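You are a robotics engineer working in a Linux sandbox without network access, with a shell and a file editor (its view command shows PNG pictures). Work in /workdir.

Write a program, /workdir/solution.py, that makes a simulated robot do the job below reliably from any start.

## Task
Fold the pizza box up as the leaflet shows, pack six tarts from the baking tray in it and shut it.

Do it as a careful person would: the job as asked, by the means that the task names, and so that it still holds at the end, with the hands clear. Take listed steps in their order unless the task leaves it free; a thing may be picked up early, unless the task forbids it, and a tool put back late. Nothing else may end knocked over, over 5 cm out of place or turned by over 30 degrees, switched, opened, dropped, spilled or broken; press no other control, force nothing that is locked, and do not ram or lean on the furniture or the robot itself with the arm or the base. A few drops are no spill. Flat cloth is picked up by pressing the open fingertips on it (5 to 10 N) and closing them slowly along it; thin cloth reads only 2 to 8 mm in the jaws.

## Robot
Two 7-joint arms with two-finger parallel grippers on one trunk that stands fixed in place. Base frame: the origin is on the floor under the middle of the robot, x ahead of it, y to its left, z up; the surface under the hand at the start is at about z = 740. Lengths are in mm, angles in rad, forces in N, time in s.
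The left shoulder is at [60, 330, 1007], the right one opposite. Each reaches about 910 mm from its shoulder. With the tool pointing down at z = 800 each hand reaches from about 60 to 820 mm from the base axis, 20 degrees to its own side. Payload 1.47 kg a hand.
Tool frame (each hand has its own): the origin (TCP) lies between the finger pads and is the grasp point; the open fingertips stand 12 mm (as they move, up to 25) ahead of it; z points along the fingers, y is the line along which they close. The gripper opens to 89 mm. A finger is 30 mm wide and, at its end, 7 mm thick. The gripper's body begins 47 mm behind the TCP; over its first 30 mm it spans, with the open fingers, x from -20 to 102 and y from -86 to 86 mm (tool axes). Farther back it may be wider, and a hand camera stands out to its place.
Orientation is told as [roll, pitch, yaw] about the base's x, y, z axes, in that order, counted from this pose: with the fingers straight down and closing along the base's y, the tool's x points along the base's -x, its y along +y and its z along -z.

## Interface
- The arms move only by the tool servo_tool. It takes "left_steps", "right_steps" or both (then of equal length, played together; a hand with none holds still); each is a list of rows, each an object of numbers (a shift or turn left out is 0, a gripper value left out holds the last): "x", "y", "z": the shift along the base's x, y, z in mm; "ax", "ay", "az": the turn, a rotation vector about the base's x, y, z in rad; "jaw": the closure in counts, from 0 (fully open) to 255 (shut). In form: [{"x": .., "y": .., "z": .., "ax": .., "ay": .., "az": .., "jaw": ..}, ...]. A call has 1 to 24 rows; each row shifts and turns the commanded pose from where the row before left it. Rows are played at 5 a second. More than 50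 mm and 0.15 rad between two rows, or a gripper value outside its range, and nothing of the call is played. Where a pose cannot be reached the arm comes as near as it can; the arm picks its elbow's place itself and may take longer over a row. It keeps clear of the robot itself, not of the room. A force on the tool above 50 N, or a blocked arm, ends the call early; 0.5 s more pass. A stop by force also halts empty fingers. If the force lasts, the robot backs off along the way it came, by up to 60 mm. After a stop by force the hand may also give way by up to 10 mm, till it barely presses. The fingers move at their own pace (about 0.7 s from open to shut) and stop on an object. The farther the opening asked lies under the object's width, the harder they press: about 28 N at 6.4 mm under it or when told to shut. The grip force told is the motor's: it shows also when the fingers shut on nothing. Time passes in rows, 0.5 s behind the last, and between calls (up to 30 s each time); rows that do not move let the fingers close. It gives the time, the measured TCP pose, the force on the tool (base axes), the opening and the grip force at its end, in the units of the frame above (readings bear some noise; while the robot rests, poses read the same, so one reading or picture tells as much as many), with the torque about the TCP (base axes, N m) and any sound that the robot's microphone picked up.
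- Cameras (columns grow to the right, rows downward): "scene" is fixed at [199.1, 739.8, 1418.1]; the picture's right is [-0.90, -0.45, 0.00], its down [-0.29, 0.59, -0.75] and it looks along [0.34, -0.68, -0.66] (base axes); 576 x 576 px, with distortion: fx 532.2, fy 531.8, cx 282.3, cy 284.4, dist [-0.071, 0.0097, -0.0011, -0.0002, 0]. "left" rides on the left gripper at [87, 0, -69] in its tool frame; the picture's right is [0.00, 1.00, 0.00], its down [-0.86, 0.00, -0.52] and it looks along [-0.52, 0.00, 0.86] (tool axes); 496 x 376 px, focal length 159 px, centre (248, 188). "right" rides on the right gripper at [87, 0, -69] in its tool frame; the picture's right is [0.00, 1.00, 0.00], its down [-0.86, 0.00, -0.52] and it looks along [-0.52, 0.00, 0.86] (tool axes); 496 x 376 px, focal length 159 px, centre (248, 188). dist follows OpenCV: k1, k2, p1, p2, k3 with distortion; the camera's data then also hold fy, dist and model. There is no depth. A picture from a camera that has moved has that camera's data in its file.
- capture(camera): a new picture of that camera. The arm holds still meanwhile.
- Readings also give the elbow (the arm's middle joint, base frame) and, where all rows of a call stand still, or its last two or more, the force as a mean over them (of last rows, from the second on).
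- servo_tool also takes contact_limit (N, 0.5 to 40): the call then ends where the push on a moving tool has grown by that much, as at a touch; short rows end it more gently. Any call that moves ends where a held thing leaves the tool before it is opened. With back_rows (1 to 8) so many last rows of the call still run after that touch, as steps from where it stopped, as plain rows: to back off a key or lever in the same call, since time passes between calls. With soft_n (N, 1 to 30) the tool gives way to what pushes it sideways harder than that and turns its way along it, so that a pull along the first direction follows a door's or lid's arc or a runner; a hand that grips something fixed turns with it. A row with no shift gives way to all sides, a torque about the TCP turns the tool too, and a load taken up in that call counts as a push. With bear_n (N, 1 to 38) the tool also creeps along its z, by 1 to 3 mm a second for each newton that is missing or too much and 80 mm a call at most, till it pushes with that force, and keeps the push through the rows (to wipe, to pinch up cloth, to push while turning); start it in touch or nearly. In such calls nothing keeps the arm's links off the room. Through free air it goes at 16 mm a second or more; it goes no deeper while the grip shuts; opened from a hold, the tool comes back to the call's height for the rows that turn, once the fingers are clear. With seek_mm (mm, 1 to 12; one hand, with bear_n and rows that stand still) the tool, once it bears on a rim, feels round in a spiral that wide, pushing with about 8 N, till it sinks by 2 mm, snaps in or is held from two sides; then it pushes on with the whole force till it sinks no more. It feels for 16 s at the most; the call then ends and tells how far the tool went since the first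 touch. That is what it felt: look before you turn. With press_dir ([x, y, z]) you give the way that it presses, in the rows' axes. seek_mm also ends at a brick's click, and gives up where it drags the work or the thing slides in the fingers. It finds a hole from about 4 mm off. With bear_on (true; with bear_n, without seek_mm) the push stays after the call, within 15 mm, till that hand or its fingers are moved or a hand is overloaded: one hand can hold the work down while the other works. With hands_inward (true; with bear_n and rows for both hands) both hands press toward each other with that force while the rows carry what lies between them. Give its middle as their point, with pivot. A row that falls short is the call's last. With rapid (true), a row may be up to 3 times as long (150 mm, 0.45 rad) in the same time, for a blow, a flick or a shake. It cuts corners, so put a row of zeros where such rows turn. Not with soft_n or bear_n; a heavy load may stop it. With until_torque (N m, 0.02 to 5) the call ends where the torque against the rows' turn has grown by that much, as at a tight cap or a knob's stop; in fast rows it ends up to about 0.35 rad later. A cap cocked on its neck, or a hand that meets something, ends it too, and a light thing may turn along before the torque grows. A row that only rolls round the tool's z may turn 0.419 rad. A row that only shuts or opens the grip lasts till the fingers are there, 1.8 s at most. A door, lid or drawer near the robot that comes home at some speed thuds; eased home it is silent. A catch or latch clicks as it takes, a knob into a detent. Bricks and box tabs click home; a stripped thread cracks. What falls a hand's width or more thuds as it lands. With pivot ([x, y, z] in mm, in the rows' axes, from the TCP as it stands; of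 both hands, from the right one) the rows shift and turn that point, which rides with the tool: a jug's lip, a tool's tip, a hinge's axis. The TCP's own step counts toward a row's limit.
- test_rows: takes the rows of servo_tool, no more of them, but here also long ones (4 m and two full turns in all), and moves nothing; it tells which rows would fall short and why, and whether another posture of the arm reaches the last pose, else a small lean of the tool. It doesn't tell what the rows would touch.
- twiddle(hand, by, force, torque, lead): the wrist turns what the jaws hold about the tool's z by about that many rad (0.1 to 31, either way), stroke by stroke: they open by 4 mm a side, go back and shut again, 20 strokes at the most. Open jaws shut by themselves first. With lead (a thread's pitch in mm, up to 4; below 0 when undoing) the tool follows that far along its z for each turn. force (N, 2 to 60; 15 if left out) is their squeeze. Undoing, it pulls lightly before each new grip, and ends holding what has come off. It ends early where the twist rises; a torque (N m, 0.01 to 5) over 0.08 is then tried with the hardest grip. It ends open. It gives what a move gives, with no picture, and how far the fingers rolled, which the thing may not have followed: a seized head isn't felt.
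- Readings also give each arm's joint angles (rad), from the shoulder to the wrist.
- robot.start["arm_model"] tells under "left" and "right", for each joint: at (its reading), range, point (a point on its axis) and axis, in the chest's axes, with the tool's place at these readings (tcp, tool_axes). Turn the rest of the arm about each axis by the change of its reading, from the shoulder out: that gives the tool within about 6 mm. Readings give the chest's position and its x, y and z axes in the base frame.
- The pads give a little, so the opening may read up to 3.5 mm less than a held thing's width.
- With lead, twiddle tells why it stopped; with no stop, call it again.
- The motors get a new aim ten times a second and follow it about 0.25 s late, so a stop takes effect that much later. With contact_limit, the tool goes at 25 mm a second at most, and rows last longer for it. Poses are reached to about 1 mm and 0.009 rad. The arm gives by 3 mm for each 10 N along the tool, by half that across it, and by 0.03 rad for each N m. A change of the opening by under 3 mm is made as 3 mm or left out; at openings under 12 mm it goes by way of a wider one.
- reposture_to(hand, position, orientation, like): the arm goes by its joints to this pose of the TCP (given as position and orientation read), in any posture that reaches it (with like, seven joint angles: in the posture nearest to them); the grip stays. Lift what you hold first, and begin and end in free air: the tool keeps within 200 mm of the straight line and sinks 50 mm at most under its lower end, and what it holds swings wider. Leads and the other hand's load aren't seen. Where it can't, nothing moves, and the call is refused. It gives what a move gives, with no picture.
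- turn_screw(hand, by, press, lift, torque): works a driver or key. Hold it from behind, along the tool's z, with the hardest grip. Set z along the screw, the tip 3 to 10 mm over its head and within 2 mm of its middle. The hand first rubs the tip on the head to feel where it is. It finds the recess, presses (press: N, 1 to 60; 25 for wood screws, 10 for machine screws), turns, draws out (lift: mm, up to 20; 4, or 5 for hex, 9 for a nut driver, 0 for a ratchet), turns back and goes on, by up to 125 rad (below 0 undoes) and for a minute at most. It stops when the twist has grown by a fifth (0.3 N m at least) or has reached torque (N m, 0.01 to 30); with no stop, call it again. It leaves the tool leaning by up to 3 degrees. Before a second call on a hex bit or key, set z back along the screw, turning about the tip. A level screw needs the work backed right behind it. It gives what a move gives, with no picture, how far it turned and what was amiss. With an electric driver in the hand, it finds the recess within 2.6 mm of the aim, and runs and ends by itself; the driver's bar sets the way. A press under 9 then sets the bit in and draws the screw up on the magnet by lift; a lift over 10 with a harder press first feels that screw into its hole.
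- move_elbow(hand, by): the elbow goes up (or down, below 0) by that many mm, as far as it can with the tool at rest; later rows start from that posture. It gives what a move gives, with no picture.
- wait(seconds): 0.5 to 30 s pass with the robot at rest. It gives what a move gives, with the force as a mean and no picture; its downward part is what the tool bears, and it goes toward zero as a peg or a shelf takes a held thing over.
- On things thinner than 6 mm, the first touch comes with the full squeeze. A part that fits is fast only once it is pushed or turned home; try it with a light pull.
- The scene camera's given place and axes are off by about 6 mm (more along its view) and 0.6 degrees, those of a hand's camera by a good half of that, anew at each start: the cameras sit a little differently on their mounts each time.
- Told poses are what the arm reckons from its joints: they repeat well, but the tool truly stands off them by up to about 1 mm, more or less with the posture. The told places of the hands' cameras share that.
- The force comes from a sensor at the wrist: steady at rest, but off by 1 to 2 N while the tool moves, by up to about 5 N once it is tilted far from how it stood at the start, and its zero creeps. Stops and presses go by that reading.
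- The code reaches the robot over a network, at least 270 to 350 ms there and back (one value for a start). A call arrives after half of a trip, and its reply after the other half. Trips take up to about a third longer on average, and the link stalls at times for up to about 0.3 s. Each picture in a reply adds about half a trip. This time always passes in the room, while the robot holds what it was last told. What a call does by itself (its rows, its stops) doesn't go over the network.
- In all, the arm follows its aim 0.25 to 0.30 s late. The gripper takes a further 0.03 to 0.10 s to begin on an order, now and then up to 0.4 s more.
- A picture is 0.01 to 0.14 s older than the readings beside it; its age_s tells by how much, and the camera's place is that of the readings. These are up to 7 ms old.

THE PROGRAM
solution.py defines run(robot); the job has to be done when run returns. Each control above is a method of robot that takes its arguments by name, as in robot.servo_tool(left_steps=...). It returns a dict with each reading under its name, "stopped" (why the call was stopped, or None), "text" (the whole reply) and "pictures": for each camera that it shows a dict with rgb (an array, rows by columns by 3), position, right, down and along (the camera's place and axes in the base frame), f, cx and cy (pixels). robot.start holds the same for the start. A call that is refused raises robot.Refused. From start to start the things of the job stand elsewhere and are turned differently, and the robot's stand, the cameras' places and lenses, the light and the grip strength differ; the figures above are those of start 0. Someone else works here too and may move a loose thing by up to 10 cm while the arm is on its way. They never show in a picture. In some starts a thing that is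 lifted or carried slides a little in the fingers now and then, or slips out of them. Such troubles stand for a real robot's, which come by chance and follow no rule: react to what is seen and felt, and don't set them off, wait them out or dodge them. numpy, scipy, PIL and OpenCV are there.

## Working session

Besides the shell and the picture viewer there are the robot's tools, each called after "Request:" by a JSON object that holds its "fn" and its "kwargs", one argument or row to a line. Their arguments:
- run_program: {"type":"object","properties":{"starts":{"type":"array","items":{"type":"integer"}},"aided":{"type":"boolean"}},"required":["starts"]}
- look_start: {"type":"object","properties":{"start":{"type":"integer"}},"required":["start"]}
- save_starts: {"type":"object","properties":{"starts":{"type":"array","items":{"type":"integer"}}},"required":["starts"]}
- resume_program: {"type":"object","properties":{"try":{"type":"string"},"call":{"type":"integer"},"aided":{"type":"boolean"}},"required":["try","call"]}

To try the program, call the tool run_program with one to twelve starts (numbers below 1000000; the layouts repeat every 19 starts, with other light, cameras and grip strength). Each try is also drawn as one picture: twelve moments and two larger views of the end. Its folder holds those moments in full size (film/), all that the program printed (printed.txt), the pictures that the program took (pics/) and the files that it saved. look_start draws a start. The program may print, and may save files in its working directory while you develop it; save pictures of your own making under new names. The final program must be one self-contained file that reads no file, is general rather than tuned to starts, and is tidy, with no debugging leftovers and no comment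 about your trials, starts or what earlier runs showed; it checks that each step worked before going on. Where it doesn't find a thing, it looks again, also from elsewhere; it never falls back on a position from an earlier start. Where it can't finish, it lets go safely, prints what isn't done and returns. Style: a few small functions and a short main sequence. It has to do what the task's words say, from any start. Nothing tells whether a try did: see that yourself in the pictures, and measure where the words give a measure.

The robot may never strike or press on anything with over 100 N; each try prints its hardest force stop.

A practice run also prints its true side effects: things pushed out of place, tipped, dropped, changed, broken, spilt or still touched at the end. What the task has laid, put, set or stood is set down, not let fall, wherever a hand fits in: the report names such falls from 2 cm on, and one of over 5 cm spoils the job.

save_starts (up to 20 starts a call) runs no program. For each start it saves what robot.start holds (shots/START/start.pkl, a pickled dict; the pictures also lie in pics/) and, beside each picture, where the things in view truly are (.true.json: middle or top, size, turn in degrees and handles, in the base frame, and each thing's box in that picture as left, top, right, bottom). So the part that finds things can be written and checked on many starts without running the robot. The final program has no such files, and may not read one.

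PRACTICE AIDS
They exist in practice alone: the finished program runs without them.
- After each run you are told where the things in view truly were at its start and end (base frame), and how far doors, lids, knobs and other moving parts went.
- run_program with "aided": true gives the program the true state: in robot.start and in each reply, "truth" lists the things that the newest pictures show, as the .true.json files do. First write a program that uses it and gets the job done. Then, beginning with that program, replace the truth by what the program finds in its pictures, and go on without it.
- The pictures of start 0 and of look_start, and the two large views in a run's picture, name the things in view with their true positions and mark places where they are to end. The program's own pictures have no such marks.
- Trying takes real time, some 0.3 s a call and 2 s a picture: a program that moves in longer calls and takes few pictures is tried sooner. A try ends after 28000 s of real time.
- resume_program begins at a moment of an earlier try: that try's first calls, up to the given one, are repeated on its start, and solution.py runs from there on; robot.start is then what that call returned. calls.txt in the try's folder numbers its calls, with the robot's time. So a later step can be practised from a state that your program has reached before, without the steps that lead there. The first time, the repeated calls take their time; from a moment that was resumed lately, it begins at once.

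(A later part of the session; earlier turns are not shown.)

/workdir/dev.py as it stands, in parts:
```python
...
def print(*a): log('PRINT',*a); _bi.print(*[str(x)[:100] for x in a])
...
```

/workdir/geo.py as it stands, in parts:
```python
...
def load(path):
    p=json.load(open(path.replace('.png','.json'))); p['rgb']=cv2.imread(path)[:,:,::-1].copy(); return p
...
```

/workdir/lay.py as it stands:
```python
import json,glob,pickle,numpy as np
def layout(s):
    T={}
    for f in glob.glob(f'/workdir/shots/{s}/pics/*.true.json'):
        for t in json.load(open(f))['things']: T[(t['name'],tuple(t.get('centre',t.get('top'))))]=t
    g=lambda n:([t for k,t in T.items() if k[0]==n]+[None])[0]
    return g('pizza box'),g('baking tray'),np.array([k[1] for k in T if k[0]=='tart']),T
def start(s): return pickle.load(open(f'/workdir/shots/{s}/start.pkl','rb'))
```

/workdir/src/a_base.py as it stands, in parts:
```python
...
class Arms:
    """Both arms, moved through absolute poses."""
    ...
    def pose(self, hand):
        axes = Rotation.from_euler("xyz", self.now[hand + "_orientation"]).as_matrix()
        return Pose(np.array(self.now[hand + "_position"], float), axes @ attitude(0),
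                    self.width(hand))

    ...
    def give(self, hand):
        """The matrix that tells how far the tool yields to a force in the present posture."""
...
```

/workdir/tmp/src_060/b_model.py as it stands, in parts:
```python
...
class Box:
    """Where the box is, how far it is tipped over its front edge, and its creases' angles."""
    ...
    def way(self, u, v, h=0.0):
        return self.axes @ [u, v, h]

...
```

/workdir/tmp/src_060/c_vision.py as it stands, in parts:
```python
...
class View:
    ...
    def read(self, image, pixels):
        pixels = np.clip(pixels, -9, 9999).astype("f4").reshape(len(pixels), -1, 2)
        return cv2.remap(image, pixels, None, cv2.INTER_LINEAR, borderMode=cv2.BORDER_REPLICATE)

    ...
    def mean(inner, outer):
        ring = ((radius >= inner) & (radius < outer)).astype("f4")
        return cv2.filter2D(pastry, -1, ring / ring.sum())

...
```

Request:
{"fn": "run_program", "kwargs": {
  "starts": [7,6,0],
  "aided": true
}}

```text
start 7: the program ran to its end; ended at 854 s after 406 calls; force stops 0; side effects: tart broken; tart was dropped, not set down; tart was let fall 25 cm into its place; picture: runs/075_start7/film.png
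truly, at the start (base frame, mm): pizza box middle [576.0, 196.0, 741.0], turned -3.0 degrees; tart middle [712.0, -80.0, 754.0], turned -157.0 degrees; pizza box inside top [576.0, 198.0, 743.0], turned -3.0 degrees; tart middle [628.0, -79.0, 754.0], turned 89.0 degrees; tart middle [796.0, -81.0, 754.0], turned -43.0 degrees; tart middle [711.0, -163.0, 754.0], turned -100.0 degrees; tart middle [795.0, -164.0, 754.0], turned 14.0 degrees; tart middle [627.0, -162.0, 754.0], turned 146.0 degrees; pizza box left side middle [457.0, 203.0, 741.0], turned to 0.0 degrees (shut 90.0, open 0.0); pizza box left front ear middle [449.0, 77.0, 741.0], turned to -0.0 degrees (shut 90.0, open 0.0); pizza box left back ear middle [465.0, 327.0, 741.0], turned to 0.0 degrees (shut 90.0, open 0.0); rinse arm middle [705.0, -310.0, 762.0], turned 0.0 degrees; pizza box inner wall middle [565.0, 21.0, 741.0], turned to 0.0 degrees (shut 90.0, open 0.0); baking tray middle [711.0, -121.0, 744.0], turned 89.0 degrees; wash nozzle middle [595.0, -465.0, 764.0], turned -90.0 degrees; pizza box front wall middle [568.0, 72.0, 741.0], turned to -0.0 degrees (shut 90.0, open 0.0)
truly, at the end (base frame, mm): pizza box middle [436.0, 101.0, 741.0], turned 0.0 degrees; tart middle [493.0, 143.0, 753.0], turned 146.0 degrees; pizza box inside top [436.0, 103.0, 743.0], turned 0.0 degrees; tart middle [384.0, 140.0, 753.0], turned 89.0 degrees; tart middle [436.0, 142.0, 753.0], turned -99.0 degrees; tart middle [494.0, 66.0, 753.0], turned -156.0 degrees; tart middle [554.0, 267.0, 752.0], turned 44.0 degrees; tart middle [383.0, 65.0, 753.0], turned 14.0 degrees; pizza box lid flap middle [435.0, 407.0, 881.0], turned to 60.8 degrees (shut 90.0, open 0.0); pizza box right side middle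 [533.0, 101.0, 764.0], turned to 90.4 degrees (shut 90.0, open 0.0); pizza box left lid wing middle [342.0, 318.0, 831.0], turned to 85.6 degrees (shut 90.0, open 0.0); pizza box wall top middle [437.0, 3.0, 786.0], turned to 92.3 degrees (shut 90.0, open 0.0); pizza box right back ear middle [507.0, 201.0, 764.0], turned to 88.0 degrees (shut 90.0, open 0.0); pizza box right lid wing middle [529.0, 319.0, 831.0], turned to 85.5 degrees (shut 90.0, open 0.0); pizza box lid middle [436.0, 324.0, 814.0], turned to -1.6 degrees (shut 90.0, open 0.0); pizza box inner wall middle [437.0, 7.0, 764.0], turned to 86.8 degrees (shut 90.0, open 0.0)
truly, parts that move: pizza box left side turns from 90 (shut) to 0 (open) degrees: 0 at the start, 0 to 152.4 on the way, 90.1 at the end; pizza box left front ear turns from 90 (shut) to 0 (open) degrees: -0 at the start, -51.7 to 151.2 on the way, 89.6 at the end; pizza box left back ear turns from 90 (shut) to 0 (open) degrees: 0 at the start, -51.6 to 151.2 on the way, 88.3 at the end; pizza box inner wall turns from 90 (shut) to 0 (open) degrees: 0 at the start, 0 to 109.2 on the way, 86.8 at the end; pizza box front wall turns from 90 (shut) to 0 (open) degrees: -0 at the start, -0 to 90.7 on the way, 89.4 at the end; pizza box wall top turns from 90 (shut) to 0 (open) degrees: 0 at the start, 0 to 98 on the way, 92.3 at the end; pizza box right front ear turns from 90 (shut) to 0 (open) degrees: -0 at the start, -74 to 151.5 on the way, 89.6 at the end; pizza box back wall turns from 90 (shut) to 0 (open) degrees: -0 at the start, -2.4 to 31.9 on the way, 31.9 at the end
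Letting go: the right hand does not reach its place
Letting go: the right hand does not reach its place
Letting go: the right hand does not reach its place

start 6: the program ran to its end; ended at 448 s after 203 calls; force stops 0; side effects: none; picture: runs/075_start6/film.png
truly, at the start (base frame, mm): pizza box middle [474.0, 272.0, 742.0], turned 39.0 degrees; tart middle [678.0, 34.0, 754.0], turned -37.0 degrees; pizza box inside top [473.0, 273.0, 743.0], turned 39.0 degrees; tart middle [511.0, 20.0, 754.0], turned 95.0 degrees; tart middle [602.0, -55.0, 754.0], turned -94.0 degrees; tart middle [518.0, -63.0, 754.0], turned 152.0 degrees; tart middle [595.0, 27.0, 754.0], turned -151.0 degrees; tart middle [686.0, -48.0, 754.0], turned 20.0 degrees; rinse arm middle [605.0, -210.0, 762.0], turned 0.0 degrees; pizza box left side middle [381.0, 196.0, 742.0], turned to 0.0 degrees (shut 90.0, open 0.0); baking tray middle [598.0, -14.0, 744.0], turned 95.0 degrees; pizza box left back ear middle [303.0, 292.0, 742.0], turned to 0.0 degrees (shut 90.0, open 0.0); wash arm middle [605.0, -285.0, 764.0], turned 0.0 degrees; pizza box back wall middle [395.0, 368.0, 741.0], turned to -0.0 degrees (shut 90.0, open 0.0); pizza box left front ear middle [462.0, 99.0, 742.0], turned to 0.0 degrees (shut 90.0, open 0.0); pizza box front wall middle [552.0, 176.0, 741.0], turned to -0.0 degrees (shut 90.0, open 0.0)
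truly, at the end (base frame, mm): pizza box middle [475.0, 331.0, 741.0], turned -13.0 degrees; tart middle [678.0, 34.0, 754.0], turned -37.0 degrees; pizza box inside top [475.0, 333.0, 743.0], turned -13.0 degrees; tart middle [511.0, 20.0, 754.0], turned 95.0 degrees; tart middle [602.0, -55.0, 754.0], turned -94.0 degrees; tart middle [518.0, -63.0, 754.0], turned 152.0 degrees; tart middle [595.0, 27.0, 754.0], turned -151.0 degrees; tart middle [686.0, -48.0, 754.0], turned 20.0 degrees; pizza box right front ear middle [560.0, 188.0, 764.0], turned to -41.2 degrees (shut 90.0, open 0.0); pizza box right side middle [569.0, 309.0, 764.0], turned to 89.0 degrees (shut 90.0, open 0.0); pizza box front wall middle [446.0, 210.0, 742.0], turned to 0.1 degrees (shut 90.0, open 0.0); pizza box wall top middle [440.0, 185.0, 742.0], turned to 0.0 degrees (shut 90.0, open 0.0); pizza box inner wall middle [434.0, 160.0, 742.0], turned to 0.0 degrees (shut 90.0, open 0.0); pizza box left back ear middle [427.0, 444.0, 765.0], turned to 87.7 degrees (shut 90.0, open 0.0); pizza box right back ear middle [567.0, 410.0, 764.0], turned to 89.3 degrees (shut 90.0, open 0.0); pizza box back wall middle [503.0, 452.0, 742.0], turned to 0.1 degrees (shut 90.0, open 0.0)
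truly, parts that move: pizza box left side turns from 90 (shut) to 0 (open) degrees: 0 at the start, 0 to 152.9 on the way, 87.5 at the end; pizza box left back ear turns from 90 (shut) to 0 (open) degrees: 0 at the start, -53.2 to 150 on the way, 87.7 at the end; pizza box back wall turns from 90 (shut) to 0 (open) degrees: -0 at the start, -0 to 0.1 on the way, 0.1 at the end; pizza box left front ear turns from 90 (shut) to 0 (open) degrees: 0 at the start, -53.2 to 0 on the way, -27.8 at the end; pizza box front wall turns from 90 (shut) to 0 (open) degrees: -0 at the start, -0 to 0.1 on the way, 0.1 at the end; pizza box inner wall turns from 90 (shut) to 0 (open) degrees: 0 at the start, 0 to 0 on the way, 0 at the end; pizza box wall top turns from 90 (shut) to 0 (open) degrees: -0 at the start, -0 to -0 on the way, 0 at the end; pizza box right front ear turns from 90 (shut) to 0 (open) degrees: -0 at the start, -73.3 to 0.2 on the way, -41.2 at the end
Letting go: a move was stopped: stopped in row 16 (right hand): the arm was blocked; the commanded pose is now t
Letting go: the right hand does not reach its place
Letting go: the right hand does not reach its place
Letting go: the right hand does not reach its place

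start 0: the program ran to its end; ended at 1440 s after 883 calls; force stops 0; side effects: tart broken; tart was dropped, not set down; tart was let fall 27 cm into its place; picture: runs/075_start0/film.png
truly, at the start (base frame, mm): pizza box middle [590.0, 131.0, 741.0], turned 0.0 degrees; tart middle [659.0, -205.0, 754.0], turned 14.0 degrees; pizza box inside top [590.0, 132.0, 743.0], turned 0.0 degrees; tart middle [661.0, -122.0, 754.0], turned -43.0 degrees; tart middle [493.0, -118.0, 754.0], turned 89.0 degrees; tart middle [577.0, -120.0, 754.0], turned -157.0 degrees; tart middle [491.0, -201.0, 754.0], turned 146.0 degrees; tart middle [575.0, -203.0, 754.0], turned -100.0 degrees; pizza box left side middle [471.0, 130.0, 741.0], turned to 0.0 degrees (shut 90.0, open 0.0); baking tray middle [576.0, -162.0, 744.0], turned 89.0 degrees; pizza box left front ear middle [472.0, 3.0, 741.0], turned to -0.0 degrees (shut 90.0, open 0.0); pizza box left back ear middle [471.0, 254.0, 741.0], turned to 0.0 degrees (shut 90.0, open 0.0); rinse arm middle [655.0, -360.0, 762.0], turned 0.0 degrees; wash nozzle middle [545.0, -515.0, 764.0], turned -90.0 degrees; wash arm middle [655.0, -435.0, 764.0], turned 0.0 degrees; pizza box front wall middle [591.0, 6.0, 741.0], turned to -0.0 degrees (shut 90.0, open 0.0)
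truly, at the end (base frame, mm): pizza box middle [437.0, 61.0, 741.0], turned 0.0 degrees; tart middle [494.0, 100.0, 753.0], turned 146.0 degrees; pizza box inside top [437.0, 63.0, 743.0], turned 0.0 degrees; tart middle [378.0, 100.0, 753.0], turned 88.0 degrees; tart middle [414.0, 49.0, 753.0], turned -92.0 degrees; tart middle [435.0, 100.0, 753.0], turned -156.0 degrees; tart middle [493.0, 26.0, 753.0], turned 14.0 degrees; tart middle [388.0, 21.0, 762.0], turned -41.0 degrees; pizza box lid flap middle [438.0, 356.0, 896.0], turned to 59.0 degrees (shut 90.0, open 0.0); pizza box left lid wing middle [344.0, 272.0, 838.0], turned to 85.6 degrees (shut 90.0, open 0.0); pizza box lid middle [438.0, 279.0, 822.0], turned to 3.3 degrees (shut 90.0, open 0.0); pizza box right lid wing middle [531.0, 271.0, 838.0], turned to 85.1 degrees (shut 90.0, open 0.0); rinse arm middle [655.0, -360.0, 762.0], turned 0.0 degrees; baking tray middle [576.0, -162.0, 744.0], turned 89.0 degrees; wash arm middle [655.0, -435.0, 764.0], turned 0.0 degrees; pizza box wall top middle [437.0, -38.0, 786.0], turned to 91.6 degrees (shut 90.0, open 0.0)
truly, parts that move: pizza box left side turns from 90 (shut) to 0 (open) degrees: 0 at the start, 0 to 152.6 on the way, 89.9 at the end; pizza box left front ear turns from 90 (shut) to 0 (open) degrees: -0 at the start, -52.4 to 151.2 on the way, 89.6 at the end; pizza box left back ear turns from 90 (shut) to 0 (open) degrees: 0 at the start, -52.3 to 149.4 on the way, 87.8 at the end; pizza box front wall turns from 90 (shut) to 0 (open) degrees: -0 at the start, -0 to 90.7 on the way, 89.4 at the end; pizza box inner wall turns from 90 (shut) to 0 (open) degrees: 0 at the start, 0 to 110.6 on the way, 87.5 at the end; pizza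 box wall top turns from 90 (shut) to 0 (open) degrees: 0 at the start, 0 to 98 on the way, 91.6 at the end; pizza box right front ear turns from 90 (shut) to 0 (open) degrees: -0 at the start, -75 to 152.9 on the way, 89.6 at the end; pizza box back wall turns from 90 (shut) to 0 (open) degrees: -0 at the start, -2.4 to 32.3 on the way, 32.3 at the end
Letting go: not all six tarts are packed
Letting go: the right hand does not reach its place
Letting go: the right hand does not reach its place
```

```bash
cd /workdir && ./sm
```

```text
## /workdir/runs/075_start0 0@0 1@36 2@92 3@144 4@180 5@210 6@251 7@254 
PRINT Letting go: not all six tarts are packed
PRINT Letting go: the right hand does not reach its place
PRINT Letting go: the right hand does not reach its place
=== FAIL Traceback (most recent call last):
## /workdir/runs/075_start6 0@0 1@82 2@141 
96  L 341,364,802 F0,0,0 w8.0 R 473,275,769 F1,0,1 w8.0 STOP row 16 (right): arm was blocked; commanded    LS=22
PRINT Letting go: a move was stopped: stopped in row 16 (right hand): the arm was blocked; the commanded pose is now the measured one
PRINT Letting go: the right hand does not reach its place
PRINT Letting go: the right hand does not reach its place
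PRINT Letting go: the right hand does not reach its place
=== FAIL Traceback (most recent call last):
## /workdir/runs/075_start7 0@0 1@44 2@88 3@140 4@175 5@205 6@246 7@249 
PRINT Letting go: the right hand does not reach its place
PRINT Letting go: the right hand does not reach its place
PRINT Letting go: the right hand does not reach its place
=== FAIL Traceback (most recent call last):
```

```bash
cd /workdir && W=150 ./lg 075 7 | awk '/=== STEP 7/,0' | head -64
```

```text
=== STEP 7 pack the tarts call 249
250  L 391,399,1040 F1,0,0 w8.0    
251  R 439,2,928 F0,0,0 w40.3 g0.1    
252  R 400,-9,1010 F0,0,0 w9.0    
253 cap right    
   MEAS right 439.8,100.1,y0.0  err 1.8 -0.9 0.0  q0.94
254  R 630,-154,970 F0,0,0 w9.0    
255 cap right    
256  R 630,-74,970 F0,0,0 w9.0    
257 cap right    
258  R 626,-161,846 F0,0,0 w70.1    
259 cap right    
260  R 628,-162,798 F0,0,0 w70.1    
261 cap right    
262  R 629,-162,770 F0,0,0 w70.1    
263  R 629,-162,770 F0,0,1 w46.7 g2.2    
264  R 629,-162,827 F0,0,0 w46.7 g1.6    T(627,-162,810) 
265  R 496,139,800 F0,0,0 w46.7 g1.7    T(494,140,783) BW=32
266 cap right    
267  R 496,142,768 F0,-1,2 w47.4 g2.3    T(494,142,753) 
268  R 495,142,767 F0,0,0 w59.5    
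269  R 495,141,846 F0,0,0 w59.5    
270  R 400,-10,1010 F0,0,0 w8.3    
271 cap right    
   MEAS right 439.9,100.2,y0.1  err 1.9 -0.8 0.1  q0.89
272  R 630,-154,970 F0,0,0 w8.3    
273 cap right    
274  R 630,-74,970 F0,0,0 w8.3    
275 cap right    
276  R 628,-80,845 F0,0,0 w70.4    
277 cap right    
278  R 629,-79,799 F0,0,0 w70.4    
279 cap right    
280  R 630,-79,770 F0,0,0 w70.4    
281  R 629,-79,770 F0,0,1 w47.4 g3.6 STOP row 4 (right): held thing left tool; comman   
282  L 390,400,1040 F1,0,1 w8.0 R 629,-79,770 F0,0,1 w46.7 g1.7    
283  R 629,-79,827 F0,0,0 w46.7 g1.5    T(628,-79,811) 
284  R 383,140,800 F0,0,0 w46.7 g1.6    T(382,140,784) 
285 cap right    
286  R 390,139,768 F0,0,1 w46.7 g1.9 STOP row 9 (right): force on tool changed by as    T(388,139,753) 
287  L 390,400,1040 F1,0,1 w8.0    
288  R 390,139,768 F0,0,0 w60.5    
289  R 390,139,848 F0,0,0 w60.5    
290  R 400,-10,1010 F0,0,0 w8.3    
291 cap right    
   MEAS right 439.9,100.3,y0.1  err 1.9 -0.7 0.1  q0.90
292  R 629,-153,970 F0,0,0 w8.3    
293 cap right    
294  R 629,-73,969 F0,0,0 w8.3    
295 cap right    
296  R 709,-163,845 F0,0,0 w69.4    
297 cap right    
298  R 711,-163,798 F0,0,0 w69.4    
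299 cap right    
300  R 711,-162,770 F0,0,0 w69.4    
301  R 711,-162,770 F0,0,1 w46.4 g2.0    
302  R 711,-163,827 F0,0,0 w46.4 g2.0    T(711,-163,810) 
303  R 439,141,799 F0,0,0 w46.4 g1.5    T(438,142,783) 
304 cap right    
305  R 437,142,768 F0,-0,2 w46.4 g2.0    T(385,140,753) T(437,142,753) 
306  R 437,141,767 F0,0,0 w60.5    
307  R 437,141,847 F0,0,0 w60.5    
308  R 399,-9,1009 F0,0,0 w8.3    
309 cap right    
```

```bash
cd /workdir && W=150 ./lg 075 7 | awk '/=== STEP 7/,0' | tail -n +65 | grep -v 'cap right *$' | grep -v 'w8.[0-9] *$' | head -70; python3 - <<'E'
import json,glob
print(open(glob.glob('/workdir/runs/075_start7/calls.txt')[0]).read()[-1500:])
E
```

```text
   MEAS right 439.9,100.4,y0.1  err 1.9 -0.6 0.1  q0.95
314  R 709,-78,847 F0,0,0 w70.4    
316  R 710,-78,800 F0,0,0 w70.4    
318  R 710,-79,771 F0,0,0 w70.4    
319  R 710,-79,771 F0,0,1 w47.4 g1.8 STOP row 4 (right): held thing left tool; comman   
320  L 390,400,1040 F1,0,0 w8.0 R 711,-81,771 F0,0,0 w47.4 g1.9    
321  R 710,-81,828 F0,0,0 w47.4 g1.5    T(712,-81,811) 
322  R 493,64,801 F0,0,0 w47.4 g1.9    T(495,65,783) 
324  R 493,66,769 F0,0,2 w47.4 g1.9    T(495,66,753) 
325  R 493,65,768 F0,0,0 w60.2    
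326  R 493,65,848 F0,0,0 w60.2    
   MEAS right 439.8,100.6,y0.1  err 1.8 -0.4 0.1  q0.93
333  R 788,-83,849 F0,0,0 w70.1    
335  R 787,-82,802 F0,0,0 w70.1    
337  R 788,-82,774 F0,0,0 w70.1    
338  R 788,-82,774 F0,0,1 w47.4 g1.6    
339  R 788,-82,830 F0,0,0 w46.7 g1.7    T(796,-82,810) 
340  R 376,65,803 F0,0,0 w46.7 g0.8    T(384,65,783) 
342  R 376,64,884 F0,0,0 w46.7 g1.3    T(384,65,864) 
343  R 399,-9,1009 F0,0,0 w28.2    T(398,-9,986 t24) 
   MEAS right 439.9,100.3,y0.1  err 1.9 -0.7 0.1  q0.95
345  R 629,-155,969 F0,0,0 w19.8    T(628,-155,946 t24) 
347  R 629,-74,969 F0,0,0 w19.5    T(628,-74,946 t24) 
349  R 603,15,1030 F0,0,0 w19.5    T(602,16,1006 t24) 
351  R 630,-215,999 F0,0,0 w19.5    T(629,-215,976 t24) 
353  R 564,-164,1029 F0,0,0 w19.5    T(563,-164,1005 t24) 
355  R 630,-124,1069 F0,0,0 w19.2    T(629,-124,1045 t24) 
357  R 554,96,1039 F0,0,0 w19.2    T(553,96,1015 t24) 
359  R 790,-163,847 F0,0,0 w70.4  thud  T(554,267,752 t74) box=436,101,741,y0,t0
361  R 789,-164,800 F0,0,0 w70.4    
363  R 789,-164,773 F0,0,0 w70.4    
364  R 789,-164,772 F0,0,0 w47.4 g1.1    
365  R 789,-164,829 F0,0,0 w47.4 g1.4    T(795,-164,810) 
366  R 379,65,802 F0,0,0 w47.4 g1.3    
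368  R 377,65,770 F1,0,2 w47.4 g2.2    T(383,65,753) 
369  R 377,65,769 F0,0,0 w60.2    
370  R 376,65,849 F0,0,0 w60.2    
   MEAS right 438.0,100.3,y0.1  err 2.0 -0.7 0.1  q0.93
PRINT Letting go: the right hand does not reach its place
PRINT Letting go: the right hand does not reach its place
PRINT Letting go: the right hand does not reach its place
=== FAIL Traceback (most recent call last):
  File "solution.py", line 1380, in run
    if not persist(job,step): raise Trouble('gave up')
                              ^^^^^^^^^^^^^^^^^^^^^^^^
<run_path>.Trouble: gave up

404 cap left    
406 cap scene    
tool
339 750.4 s servo_tool
340 755.3 s servo_tool
341 755.7 s capture
342 757.8 s servo_tool
343 760.1 s servo_tool
344 760.4 s capture
345 763.5 s servo_tool
346 763.9 s capture
347 765.6 s servo_tool
348 766.0 s capture
349 767.9 s servo_tool
350 768.2 s capture
351 770.7 s servo_tool
352 771.1 s capture
353 773.0 s servo_tool
354 773.4 s capture
355 775.2 s servo_tool
356 775.6 s capture
357 778.1 s servo_tool
358 778.5 s capture
359 782.7 s servo_tool
360 783.1 s capture
361 784.7 s servo_tool
362 785.0 s capture
363 787.7 s servo_tool
364 790.0 s servo_tool
365 791.6 s servo_tool
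366 796.8 s servo_tool
367 797.1 s capture
368 799.8 s servo_tool
369 801.5 s servo_tool
370 803.1 s servo_tool
371 805.4 s servo_tool
372 805.8 s capture
373 808.9 s servo_tool
374 809.3 s capture
375 811.0 s servo_tool
376 811.4 s capture
377 813.3 s servo_tool
378 813.6 s capture
379 816.9 s servo_tool
380 817.3 s capture
381 819.3 s servo_tool
382 819.7 s capture
383 822.4 s servo_tool
384 822.8 s capture
385 825.3 s servo_tool
386 825.6 s capture
387 827.7 s servo_tool
388 829.4 s servo_tool
389 831.3 s servo_tool
390 833.0 s servo_tool
391 834.1 s servo_tool
392 835.5 s servo_tool
393 836.6 s servo_tool
394 838.3 s servo_tool
395 840.2 s servo_tool
396 842.1 s servo_tool
397 843.2 s servo_tool
398 844.7 s servo_tool
399 846.0 s servo_tool
400 847.6 s servo_tool
401 849.6 s servo_tool
402 851.4 s servo_tool
403 852.5 s servo_tool
404 852.9 s capture
405 853.4 s capture
406 853.9 s capture
```

```bash
cd /workdir && W=150 ./lg 075 7 | awk '/^386/,/^394/'; W=150 ./lg 075 0 | awk '/=== STEP 7/,0' | grep -v 'cap right *$' | grep -v 'w[789].[0-9] *$' | grep -v 'w70.[0-9] *$' | sed -n '12,75p'
```

```text
386 cap right    
387  R 554,94,1058 F0,0,1 w8.0    
PRINT Letting go: the right hand does not reach its place
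388  L 390,400,1042 F1,0,0 w8.0    
389  L 390,445,1119 F1,0,0 w8.0    
390  R 553,94,1061 F0,0,0 w8.0    
391  R 553,94,1062 F0,0,0 w8.0    
392  L 387,400,1039 F1,0,0 w8.0    
393  R 553,92,1064 F0,0,0 w8.0    
PRINT Letting go: the right hand does not reach its place
394  L 387,400,1041 F1,0,0 w8.0    
283  R 495,-116,798 F0,0,0 w69.7    
286  R 495,-116,771 F0,0,2 w46.8 g1.8    
287  R 495,-117,827 F0,0,-1 w46.8 g1.8    T(493,-118,810) 
288  R 385,102,800 F0,0,-0 w46.8 g1.8    T(383,102,783) 
290  R 380,100,769 F0,0,0 w46.8 g1.8 STOP row 8 (right): force on tool changed by as    T(378,100,753) 
292  R 380,99,769 F0,0,-0 w60.5    
293  R 381,100,849 F0,0,0 w60.5    
   MEAS right 439.4,60.8,y0.0  err 2.4 -0.2 0.0  q0.86
305  R 577,-203,770 F0,0,1 w46.8 g1.2    
306  R 578,-203,827 F1,0,-1 w46.8 g1.4    T(575,-204,810) 
307  R 439,100,800 F0,0,-0 w46.8 g0.9    T(437,100,783) 
309  R 439,100,880 F0,0,-1 w46.8 g1.4    T(437,100,863) 
310  R 399,-49,1009 F0,0,-1 w24.8    T(397,-50,990) 
   MEAS right 439.0,60.2,y0.0  err 2.0 -0.8 0.0  q0.92
312  R 516,-193,969 F0,0,-1 w20.0    T(514,-194,950) 
314  R 526,-113,970 F0,0,-1 w20.0    T(524,-114,951) 
316  R 466,-22,1030 F0,0,0 w20.0    T(464,-23,1010) 
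318  R 557,-253,999 F0,0,0 w20.0    T(554,-254,980) 
320  R 426,-203,1029 F0,0,-1 w20.0    T(424,-204,1010) 
322  R 516,-163,1069 F0,0,-1 w20.0    T(514,-164,1050) 
324  R 416,56,1039 F0,0,0 w20.0    T(415,56,1020) 
326  R 578,-120,844 F0,0,0 w70.4  thud  T(415,55,753) 
331  R 579,-120,770 F0,0,2 w45.2 g2.7    
332  R 579,-121,826 F0,0,-1 w45.2 g3.3    T(577,-121,809) 
333  R 438,99,799 F0,0,-0 w45.2 g2.6    
335  R 436,100,777 F0,0,0 w45.2 g3.5 STOP row 8 (right): force on tool changed by as    T(435,100,761) 
337  R 436,100,777 F0,0,0 w59.6    T(414,49,753) T(435,100,753) 
338  R 436,100,858 F0,-0,-0 w59.6    
   MEAS right 439.2,60.8,y0.0  err 2.2 -0.2 0.0  q0.88
355  R 661,-204,845 F0,0,0 w69.7    
357  R 661,-205,798 F0,0,0 w69.7    
359  R 661,-205,769 F0,0,0 w69.7    
360  R 661,-205,770 F0,0,1 w46.8 g2.3    
361  R 661,-204,826 F0,0,-1 w46.8 g2.0    T(659,-205,810) 
362  R 495,25,799 F0,0,0 w46.8 g2.4    T(494,25,783) 
364  R 495,25,768 F0,0,0 w46.8 g1.5 STOP row 8 (right): force on tool changed by as    T(493,25,753) 
366  R 494,26,768 F0,0,0 w60.5    
367  R 494,26,848 F0,0,0 w60.5    
   MEAS right 439.3,60.5,y-0.0  err 2.3 -0.5 -0.0  q0.89
389  R 664,-121,770 F0,0,2 w46.4 g1.5    
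390  R 663,-121,827 F0,0,-1 w46.4 g1.7    T(661,-122,810) 
391  R 382,26,799 F0,0,0 w46.4 g1.8    T(380,26,783) 
393  R 390,23,787 F0,0,0 w46.4 g2.1 STOP row 7 (right): force on tool changed by as    T(388,24,773 t5) 
395  R 391,23,787 F0,0,0 w59.9    T(388,21,762 t35) 
396  R 390,23,867 F0,0,0 w59.9    
   MEAS right 439.3,61.0,y-0.1  err 2.3 -0.0 -0.1  q0.86
   MEAS right 439.2,61.0,y-0.1  err 2.2 0.0 -0.1  q0.92
   MEAS right 439.4,60.7,y0.0  err 2.4 -0.3 0.0  q0.89
   MEAS right 439.4,61.0,y-0.0  err 2.4 -0.0 -0.0  q0.86
   MEAS right 439.7,60.8,y-0.0  err 2.7 -0.2 -0.0  q0.86
   MEAS right 439.2,60.5,y0.0  err 2.2 -0.5 0.0  q0.88
   MEAS right 439.4,60.7,y-0.1  err 2.4 -0.3 -0.1  q0.84
   MEAS right 439.3,60.7,y-0.1  err 2.3 -0.3 -0.1  q0.85
   MEAS right 439.6,60.7,y-0.2  err 2.6 -0.3 -0.2  q0.88
   MEAS right 439.5,60.9,y-0.1  err 2.5 -0.1 -0.1  q0.86
PRINT Letting go: not all six tarts are packed
   MEAS right 439.5,60.9,y-0.1  err 2.5 -0.1 -0.1  q0.85
   MEAS right 439.5,60.8,y-0.1  err 2.5 -0.2 -0.1  q0.88
   MEAS right 439.6,60.4,y-0.1  err 2.6 -0.6 -0.1  q0.85
PRINT Letting go: the right hand does not reach its place
   MEAS right 439.1,60.5,y-0.1  err 2.1 -0.5 -0.1  q0.89
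   MEAS right 439.6,60.7,y-0.1  err 2.6 -0.3 -0.1  q0.91
   MEAS right 439.2,60.5,y-0.0  err 2.2 -0.5 -0.0  q0.88
   MEAS right 439.2,60.7,y-0.1  err 2.2 -0.3 -0.1  q0.87
```

```bash
cd /workdir && W=150 ./lg 075 6 | awk '/=== STEP 1/,/^102/'; W=150 ./lg 075 6 | awk '/^16[0-9]/,/^186/' | head -40;  W=150 ./lg 075 6 | awk '/=== STEP 0/,/=== STEP 1/' | grep -E 'MEAS|CAL'
```

```text
=== STEP 1 fold the sides up call 82
83  L 503,540,894 F0,0,0 w8.0    
84  R 411,233,888 F0,0,0 w9.2    
85 cap right    
   MEAS right 475.6,331.4,y-13.2  err 0.6 0.4 -0.2  q0.90
86  R 477,277,774 F0,0,0 w9.2    
87  R 476,274,768 F-1,-1,25 w9.2    
88  R 475,274,768 F0,-2,33 w9.2    
89  L 466,466,890 F0,0,0 w8.0    box=475,332,741,y-13,t0
90 cap left    
   MEAS left 476.1,331.2,y-13.1  err 1.1 -0.8 -0.1  q0.81
91  L 466,467,890 F0,0,0 w8.0    
92 cap left    
   MEAS left 476.1,331.2,y-13.1  err 1.1 -0.8 -0.1 ('side', -1)=0 q0.79
93  L 317,367,769 F0,0,0 w8.0    
94  L 318,368,765 F-0,0,4 w8.0    
95  L 323,367,765 F-12,5,7 w7.6 R 474,274,768 F8,-2,32 w10.8    
96  L 341,364,802 F0,0,0 w8.0 R 473,275,769 F1,0,1 w8.0 STOP row 16 (right): arm was blocked; commanded    LS=22
PRINT Letting go: a move was stopped: stopped in row 16 (right hand): the arm was blocked; the commanded pose is now the measured one
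97  L 341,364,801 F0,0,0 w8.0 STOP row 1 (right): held thing left tool; comman   
98  L 341,364,803 F0,0,0 w8.0 R 474,275,769 F0,0,1 w8.0    
99  L 342,363,940 F-0,0,0 w8.0    
100  R 473,275,771 F0,0,0 w8.0    
101  R 454,211,939 F0,0,0 w8.0    
102  L 503,540,894 F0,0,-1 w8.0    
160  R 476,274,836 F0,0,0 w8.0 STOP row 6 (right): held thing left tool; comman   box=475,331,742,y-13,t0
161  L 466,467,890 F0,0,0 w8.0 R 476,275,898 F0,0,0 w8.0    
162  R 412,141,894 F0,0,0 w8.0    
163  L 467,467,890 F-1,0,0 w8.0    
164 cap left    
   MEAS left 476.0,330.7,y-13.2  err 1.0 -0.3 -0.2  q0.95
165  L 482,356,777 F0,0,0 w8.0    
166  L 479,356,771 F-2,-1,27 w8.0    box=475,331,741,y-13,t0
167  L 479,356,771 F-1,-1,34 w8.0    
168  R 411,232,889 F-1,0,0 w8.0    
169 cap right    
   MEAS right 476.5,331.1,y-13.4  err 1.5 0.1 -0.4  q0.76
170  R 527,212,858 F0,0,0 w8.0    
PRINT Letting go: the right hand does not reach its place
171  R 527,212,860 F0,0,0 w8.0    
172  R 527,212,863 F0,0,0 w8.0    
173  L 478,355,772 F-0,0,0 w8.0    
174  L 493,418,939 F0,0,0 w8.0    
175  R 410,141,894 F0,1,0 w8.0    
176  L 467,466,890 F0,0,0 w8.0    
177 cap left    
   MEAS left 476.0,330.9,y-13.2  err 1.0 -0.1 -0.2  q0.96
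178  L 481,356,776 F0,0,0 w8.0    
179  L 480,356,771 F-2,-2,27 w8.0    
180  L 480,356,771 F-1,0,32 w8.0    
181  R 412,231,889 F0,0,0 w8.0    
182 cap right    
   MEAS right 476.0,330.9,y-13.3  err 1.0 -0.1 -0.3  q0.79
183  R 529,211,857 F0,0,0 w8.0    
PRINT Letting go: the right hand does not reach its place
184  R 529,211,859 F0,0,0 w8.0    
185  R 527,210,869 F0,0,-0 w8.0    
186  L 480,356,773 F0,0,0 w8.0    
   CAL 474.0,271.3,y39.6  q0.99 [array([-0. ,  1.8, -3.2, -0.1, -0.1, -0.1])]
   MEAS left 472.8,275.4,y39.6  err -1.2 3.4 0.6  q0.79
   MEAS left 539.5,386.9,y46.3  err -0.5 2.9 0.3  q0.85
   MEAS left 528.7,396.9,y46.6  err -1.3 2.9 0.6  q0.88
   MEAS left 441.8,340.4,y27.8  err -0.2 3.4 0.8  q0.83
   MEAS left 514.3,367.1,y30.4  err -0.7 3.1 0.4  q0.88
   MEAS left 415.5,337.8,y11.8  err 0.5 2.8 0.8  q0.84
   MEAS left 518.7,344.3,y15.3  err 0.7 2.3 0.3  q0.88
   MEAS left 415.8,337.4,y-3.3  err 1.8 2.4 0.7  q0.84
   MEAS left 531.0,327.5,y1.0  err 1.0 2.5 0.0  q0.83
   MEAS left 448.5,339.9,y-13.8  err 1.5 0.9 0.2  q0.77
   MEAS left 475.8,332.2,y-13.0  err 0.8 1.2 -0.0  q0.76
   CAL 475.6,331.0,y-13.2  q0.87 [array([-0.1,  1.4, -2.1, -0. , -0.3, -0.2]), array([-0.3,  1.3,  2.8,  0.2, -0.1,  0.1])]
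```

```bash
cd /workdir && cat ik.py | head -60; cat off.py | head -30
```

```text
exec(open('/workdir/off.py').read()); exec(open('/workdir/lay.py').read())
S0=start(0); MODEL=S0['arm_model']; CH=np.array(S0['chest position'])
def fk(hand,q):
    m=MODEL[hand]; axes,shift,J=np.eye(3),np.zeros(3),[]
    for axis,point,zero,angle in zip(np.array(m['axis']),np.array(m['point']),m['at'],q):
        J.append((axes@axis,axes@point+shift+CH))
        bend=Rotation.from_rotvec(axis*(angle-zero)).as_matrix()
        axes,shift=axes@bend,shift+axes@(point-bend@point)
    return axes@np.array(m['tcp'])+shift+CH, axes@np.array(m['tool_axes']).T, J
def ik(hand,q,pose,it=30):
    q=np.array(q,float); R=np.array(MODEL[hand]['range'])
    for _ in range(it):
        p,A,J=fk(hand,q)
        e=np.r_[(pose.tcp-p)/300,Rotation.from_matrix(pose.axes@A.T).as_rotvec()]
        if np.linalg.norm(e)<1e-3: break
        Jm=np.array([np.r_[np.cross(a,p-o)/300,a] for a,o in J]).T
        q=np.clip(q+Jm.T@np.linalg.solve(Jm@Jm.T+1e-3*np.eye(6),e),R[:,0],R[:,1])
    return q,np.linalg.norm(e)*300
def wd(hand,pose): return np.linalg.norm(pose.tcp-pose.axes[:,2]*265-np.r_[SHOULDER[hand],1007])
if __name__=='__main__' and len(sys.argv)>1:
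    print(MODEL['left']); p,A,J=fk('left',MODEL['left']['at']); print(p,A); 
    for a,o in J: print(a,o)
import glob,pickle,os,sys,time
for f in sorted(glob.glob('/workdir/src/*.py')): exec(compile(open(f).read(),f,'exec'))
np.set_printoptions(precision=2,suppress=True,linewidth=200)
_SHORT={'left side':'LS','right side':'RS','left front ear':'LF','right front ear':'RF','left back ear':'LB','right back ear':'RB','front wall':'FW','wall top':'WT','inner wall':'IW','back wall':'BW','lid':'LID','left lid wing':'LW','right lid wing':'RW','lid flap':'FL','':'box'}
def tru(T): return {_SHORT.get(t['name'][10:],t['name'][10:]):t for t in T or [] if 'pizza' in t['name']}
def overlay(view,box,rgb,k=3,reach=3):
    im=cv2.resize((255*(rgb[:,:,::-1]/255.)**0.7).astype('u1'),None,fx=k,fy=k,interpolation=cv2.INTER_CUBIC)
    keep,px,n=view.silhouette(box)
    if len(keep):
        g,s=view.find_edges(px,n,reach)
        for p,nn,gg,ss in zip(px,n,g,s):
            P=lambda q:tuple(np.round((q+.5)*k-.5).astype(int).tolist())
            cv2.circle(im,P(p),1,(0,255,0) if ss and abs(gg)<1.5 else (0,0,255),-1)
    return im[::-1,::-1].copy()
```

```bash
cd /workdir && cat lay.py | head -20; python3 - <<'E'
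import json,glob,numpy as np
for s in range(19):
    T={}
    for f in glob.glob('/workdir/shots/%d/pics/*.true.json'%s)+glob.glob('/workdir/shots/%d/*.true.json'%s):
        d=json.load(open(f)); d=d if isinstance(d,list) else d.get('things',d)
        for t in d: T.setdefault(t['name'],{})[tuple(np.round(t.get('centre',t.get('top'))))]=t
    ta=np.array(list(T['tart'])); ra=list(T.get('rinse arm',[(0,0,0)]))[0]; tr=list(T['baking tray'].values())[0]; b=list(T['pizza box'].values())[0]
    print(s,'rinse %d,%d'%ra[:2],'tray %d,%d y%d'%(*tr['centre'][:2],tr['yaw']),'n',len(ta),'tart x %d-%d ymax %d'%(ta[:,0].min(),ta[:,0].max(),ta[:,1].max()),'box %d,%d y%d'%(*b['centre'][:2],b['yaw']),'work y',int(ta[:,1].max()+295))
E
```

```text
import json,glob,pickle,numpy as np
def layout(s):
    T={}
    for f in glob.glob(f'/workdir/shots/{s}/pics/*.true.json'):
        for t in json.load(open(f))['things']: T[(t['name'],tuple(t.get('centre',t.get('top'))))]=t
    g=lambda n:([t for k,t in T.items() if k[0]==n]+[None])[0]
    return g('pizza box'),g('baking tray'),np.array([k[1] for k in T if k[0]=='tart']),T
def start(s): return pickle.load(open(f'/workdir/shots/{s}/start.pkl','rb'))
0 rinse 655,-360 tray 576,-162 y89 n 6 tart x 491-661 ymax -118 box 590,131 y0 work y 177
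1 rinse 605,-310 tray 550,-118 y91 n 6 tart x 465-635 ymax -75 box 528,202 y25 work y 220Traceback (most recent call last):
  File "<stdin>", line 7, in <module>
KeyError: 'baking tray'
```

```bash
cd /workdir && python3 - <<'E'
exec(open('lay.py').read())
for s in range(19):
    b,tr,ta,T=layout(s); ra=([k[1] for k in T if k[0]=='rinse arm']+[(0,0,0)])[0]
    print(s,'rinse %d,%d'%tuple(ra[:2]),'tray %d,%d y%d'%(*tr['centre'][:2],tr['yaw']) if tr else '','n',len(ta),'tart x %d-%d ymax %d'%(ta[:,0].min(),ta[:,0].max(),ta[:,1].max()),'box %d,%d y%d'%(*b['centre'][:2],b['yaw']),'work',int(np.clip(ta[:,0].mean()-130,445,500)),int(ta[:,1].max()+295))
E
```

```text
0 rinse 655,-360 tray 576,-162 y89 n 6 tart x 491-661 ymax -118 box 590,131 y0 work 446 177
1 rinse 605,-310 tray 550,-118 y91 n 6 tart x 465-635 ymax -75 box 528,202 y25 work 445 220
2 rinse 0,0  n 6 tart x 489-662 ymax -67 box 503,220 y5 work 445 228
3 rinse 0,0 tray 579,-167 y92 n 6 tart x 494-664 ymax -122 box 647,189 y1 work 449 173
4 rinse 0,0  n 6 tart x 519-699 ymax -142 box 428,122 y25 work 478 153
5 rinse 0,0  n 6 tart x 574-744 ymax -28 box 607,254 y11 work 500 267
6 rinse 605,-210 tray 598,-14 y95 n 6 tart x 511-686 ymax 34 box 474,272 y39 work 468 329
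7 rinse 705,-310 tray 711,-121 y89 n 6 tart x 627-796 ymax -79 box 576,196 y-3 work 500 216
8 rinse 655,-360 tray 626,-164 y87 n 6 tart x 541-712 ymax -119 box 637,188 y-27 work 496 176
9 rinse 0,0  n 6 tart x 539-711 ymax -113 box 586,153 y3 work 495 182
10 rinse 655,-360 tray 656,-143 y102 n 6 tart x 565-747 ymax -85 box 570,161 y29 work 500 210
11 rinse 605,-210  n 6 tart x 502-675 ymax 33 box 595,336 y-16 work 458 328
12 rinse 605,-310 tray 566,-117 y86 n 6 tart x 479-652 ymax -69 box 556,210 y-12 work 445 226
13 rinse 0,0  n 6 tart x 576-748 ymax -31 box 558,257 y8 work 500 264
14 rinse 0,0  n 6 tart x 492-667 ymax -64 box 558,186 y-12 work 449 231
15 rinse 0,0  n 6 tart x 528-698 ymax -79 box 562,205 y-23 work 482 216
16 rinse 605,-360 tray 590,-170 y93 n 6 tart x 504-676 ymax -125 box 528,144 y-20 work 460 170
17 rinse 605,-310 tray 582,-115 y92 n 6 tart x 497-667 ymax -71 box 575,205 y-23 work 452 224
18 rinse 605,-260 tray 563,-59 y86 n 6 tart x 476-649 ymax -12 box 562,315 y-16 work 445 283
```

```bash
cd /workdir && cat > tmp/g1.py <<'E'
exec(open('/workdir/off.py').read())
for run in ('075_start6','075_start7','075_start0'):
  for f in sorted(glob.glob('runs/%s/meas*.pkl'%run)):
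    st,hand,cr=pickle.load(open(f,'rb'))
    if st['rest']['holder']=='right' and cr and cr[0][0]=='side':
        a=Arms.__new__(Arms); a.now=st['now']; a.model=st['model']; G=a.give('right'); box=Box(*st['box'])
        off=st['aim']['right'][0]-a.pose('right').tcp
        print(run,f[-7:-4],cr,'off',off,'brace',off+G@box.way(cr[0][1],0)*11,'q',np.array(a.now['right_joint angles']))
E
python3 tmp/g1.py; grep -n "blocked" -r runs/*/log.txt | cut -c1-200 | head; W=150 ./lg 075 6 | awk '/^11[0-9]/,/^141/' | head -42
```

```text
075_start6 090 (('side', -1),) off [ -7.03  -7.71 -31.96] brace [-22.56  -0.53 -34.04] q [ 0.44  1.05  0.56  1.66 -0.31 -0.17 -0.45]
075_start6 109 (('side', -1),) off [ -6.2   -7.84 -32.24] brace [-21.67  -0.63 -34.28] q [ 0.43  1.06  0.55  1.64 -0.47 -0.16 -0.29]
075_start6 121 (('side', -1),) off [ -4.8   -8.74 -32.24] brace [-20.29  -1.57 -34.27] q [ 0.44  1.06  0.54  1.64 -0.47 -0.17 -0.29]
075_start6 123 (('side', 1),) off [ -5.    -8.64 -32.24] brace [ 10.49 -15.84 -30.22] q [ 0.43  1.06  0.54  1.64 -0.47 -0.17 -0.29]
075_start6 139 (('side', 1),) off [ -6.7   -8.04 -32.04] brace [  8.77 -15.26 -30.  ] q [ 0.43  1.06  0.55  1.64 -0.47 -0.17 -0.3 ]
075_start7 052 (('side', -1),) off [ -5.84  -7.19 -25.78] brace [-18.58   0.02 -28.17] q [ 0.34  0.79  0.55  1.78  1.58  0.12 -2.29]
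075_start7 068 (('side', -1),) off [ -4.44  -7.99 -25.58] brace [-17.2   -0.79 -27.95] q [ 0.33  0.79  0.56  1.77  1.6   0.12 -2.31]
075_start7 070 (('side', 1),) off [ -4.54  -7.99 -25.58] brace [  8.23 -15.21 -23.22] q [ 0.33  0.79  0.56  1.77  1.59  0.12 -2.3 ]
075_start7 086 (('side', 1),) off [ -5.84  -7.19 -25.48] brace [  6.91 -14.42 -23.12] q [ 0.33  0.79  0.56  1.77  1.59  0.12 -2.3 ]
075_start0 044 (('side', -1),) off [ -4.53  -5.94 -20.82] brace [-16.75  -0.22 -21.96] q [-0.16  1.02  1.09  2.24  0.54 -0.43 -1.53]
075_start0 060 (('side', -1),) off [ -3.23  -6.64 -20.82] brace [-15.48  -0.93 -21.95] q [-0.16  1.01  1.08  2.25  0.52 -0.44 -1.51]
075_start0 062 (('side', 1),) off [ -3.33  -6.64 -20.82] brace [  8.93 -12.36 -19.71] q [-0.15  1.01  1.08  2.25  0.52 -0.43 -1.51]
075_start0 074 (('side', 1),) off [ -5.13  -5.64 -20.62] brace [  7.13 -11.4  -19.5 ] q [-0.16  1.01  1.08  2.24  0.52 -0.43 -1.5 ]
075_start0 090 (('side', 1),) off [ -5.33  -5.24 -20.82] brace [  6.92 -10.99 -19.68] q [-0.16  1.    1.07  2.25  0.5  -0.42 -1.49]
runs/075_start6/log.txt:114:96  L 341,364,802 F0,0,0 w8.0 R 473,275,769 F1,0,1 w8.0 STOP row 16 (right): arm was blocked; commanded    LS=22
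runs/075_start6/log.txt:115:PRINT Letting go: a move was stopped: stopped in row 16 (right hand): the arm was blocked; the commanded pose is now the measured one
110  L 466,466,889 F0,0,0 w8.0    
111 cap left    
   MEAS left 476.5,331.8,y-13.2  err 1.5 -0.2 -0.2 ('side', -1)=22 q0.83
112  L 315,370,768 F0,0,1 w8.0    
113  L 327,416,767 F0,0,0 w8.0 R 474,275,768 F7,-4,33 w10.4    
114  L 393,400,794 F-7,1,0 w8.0    LS=122
115  L 403,397,785 F-14,1,14 w8.0    LB=-23 LF=-23 LS=146
116  L 403,398,784 F-12,1,12 w8.0    LB=-30 LF=-30
117  L 404,397,784 F-12,2,12 w8.0    LB=-34 LF=-34 LS=148
118  L 404,397,783 F-10,3,10 w8.0    LB=-40 LF=-40 LS=150
119 wait    LB=-53 LF=-53 LS=153 box=475,332,741,y-14,t0
120  L 358,409,856 F0,0,0 w8.0    LB=-28 LF=-28 LS=91
121  R 475,275,768 F-1,1,32 w9.2    
122  L 467,465,889 F-1,0,0 w8.0    
123 cap left    
   MEAS left 476.8,332.2,y-13.4  err 1.8 0.2 0.6 ('side', -1)=88 q0.81
124  L 467,465,890 F0,0,0 w8.0    
125 cap left    
   MEAS left 476.8,332.0,y-13.4  err 1.8 -0.0 0.6 ('side', 1)=-0 q0.82
126  L 635,292,770 F-0,0,0 w8.0    
127  L 634,293,765 F-0,-1,6 w8.0    
128  L 628,295,766 F6,-2,10 w7.6 R 477,274,768 F-8,4,31 w9.2    
129  L 612,299,800 F15,-4,9 w7.6 R 478,274,768 F-11,6,31 w10.4    RS=49 box=475,332,741,y-13,t0
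130  L 636,294,768 F0,0,1 w8.0 R 476,274,769 F0,-1,32 w8.0    RS=21
131  L 648,343,768 F0,-0,0 w8.0 R 477,274,768 F-8,5,31 w9.6    
132  L 580,359,795 F4,-2,3 w8.0    RS=122
133  L 571,361,788 F6,-2,11 w8.0    RB=-14 RF=-14 RS=142
134  L 570,361,786 F7,-2,16 w8.0    RB=-23 RF=-23 RS=145
135  L 569,362,785 F7,-3,16 w8.0    RB=-33 RF=-33 RS=148
136  L 567,362,781 F7,-2,13 w8.0    RB=-57 RF=-57 RS=155
137 wait    RB=-73 RF=-73 RS=159
138  L 617,350,853 F-0,0,0 w8.0    RB=-41 RF=-41 RS=95
139  R 477,274,768 F-1,-1,33 w8.0    box=476,332,741,y-13,t0
140  L 468,468,890 F0,0,0 w8.0    
141 cap left    
```

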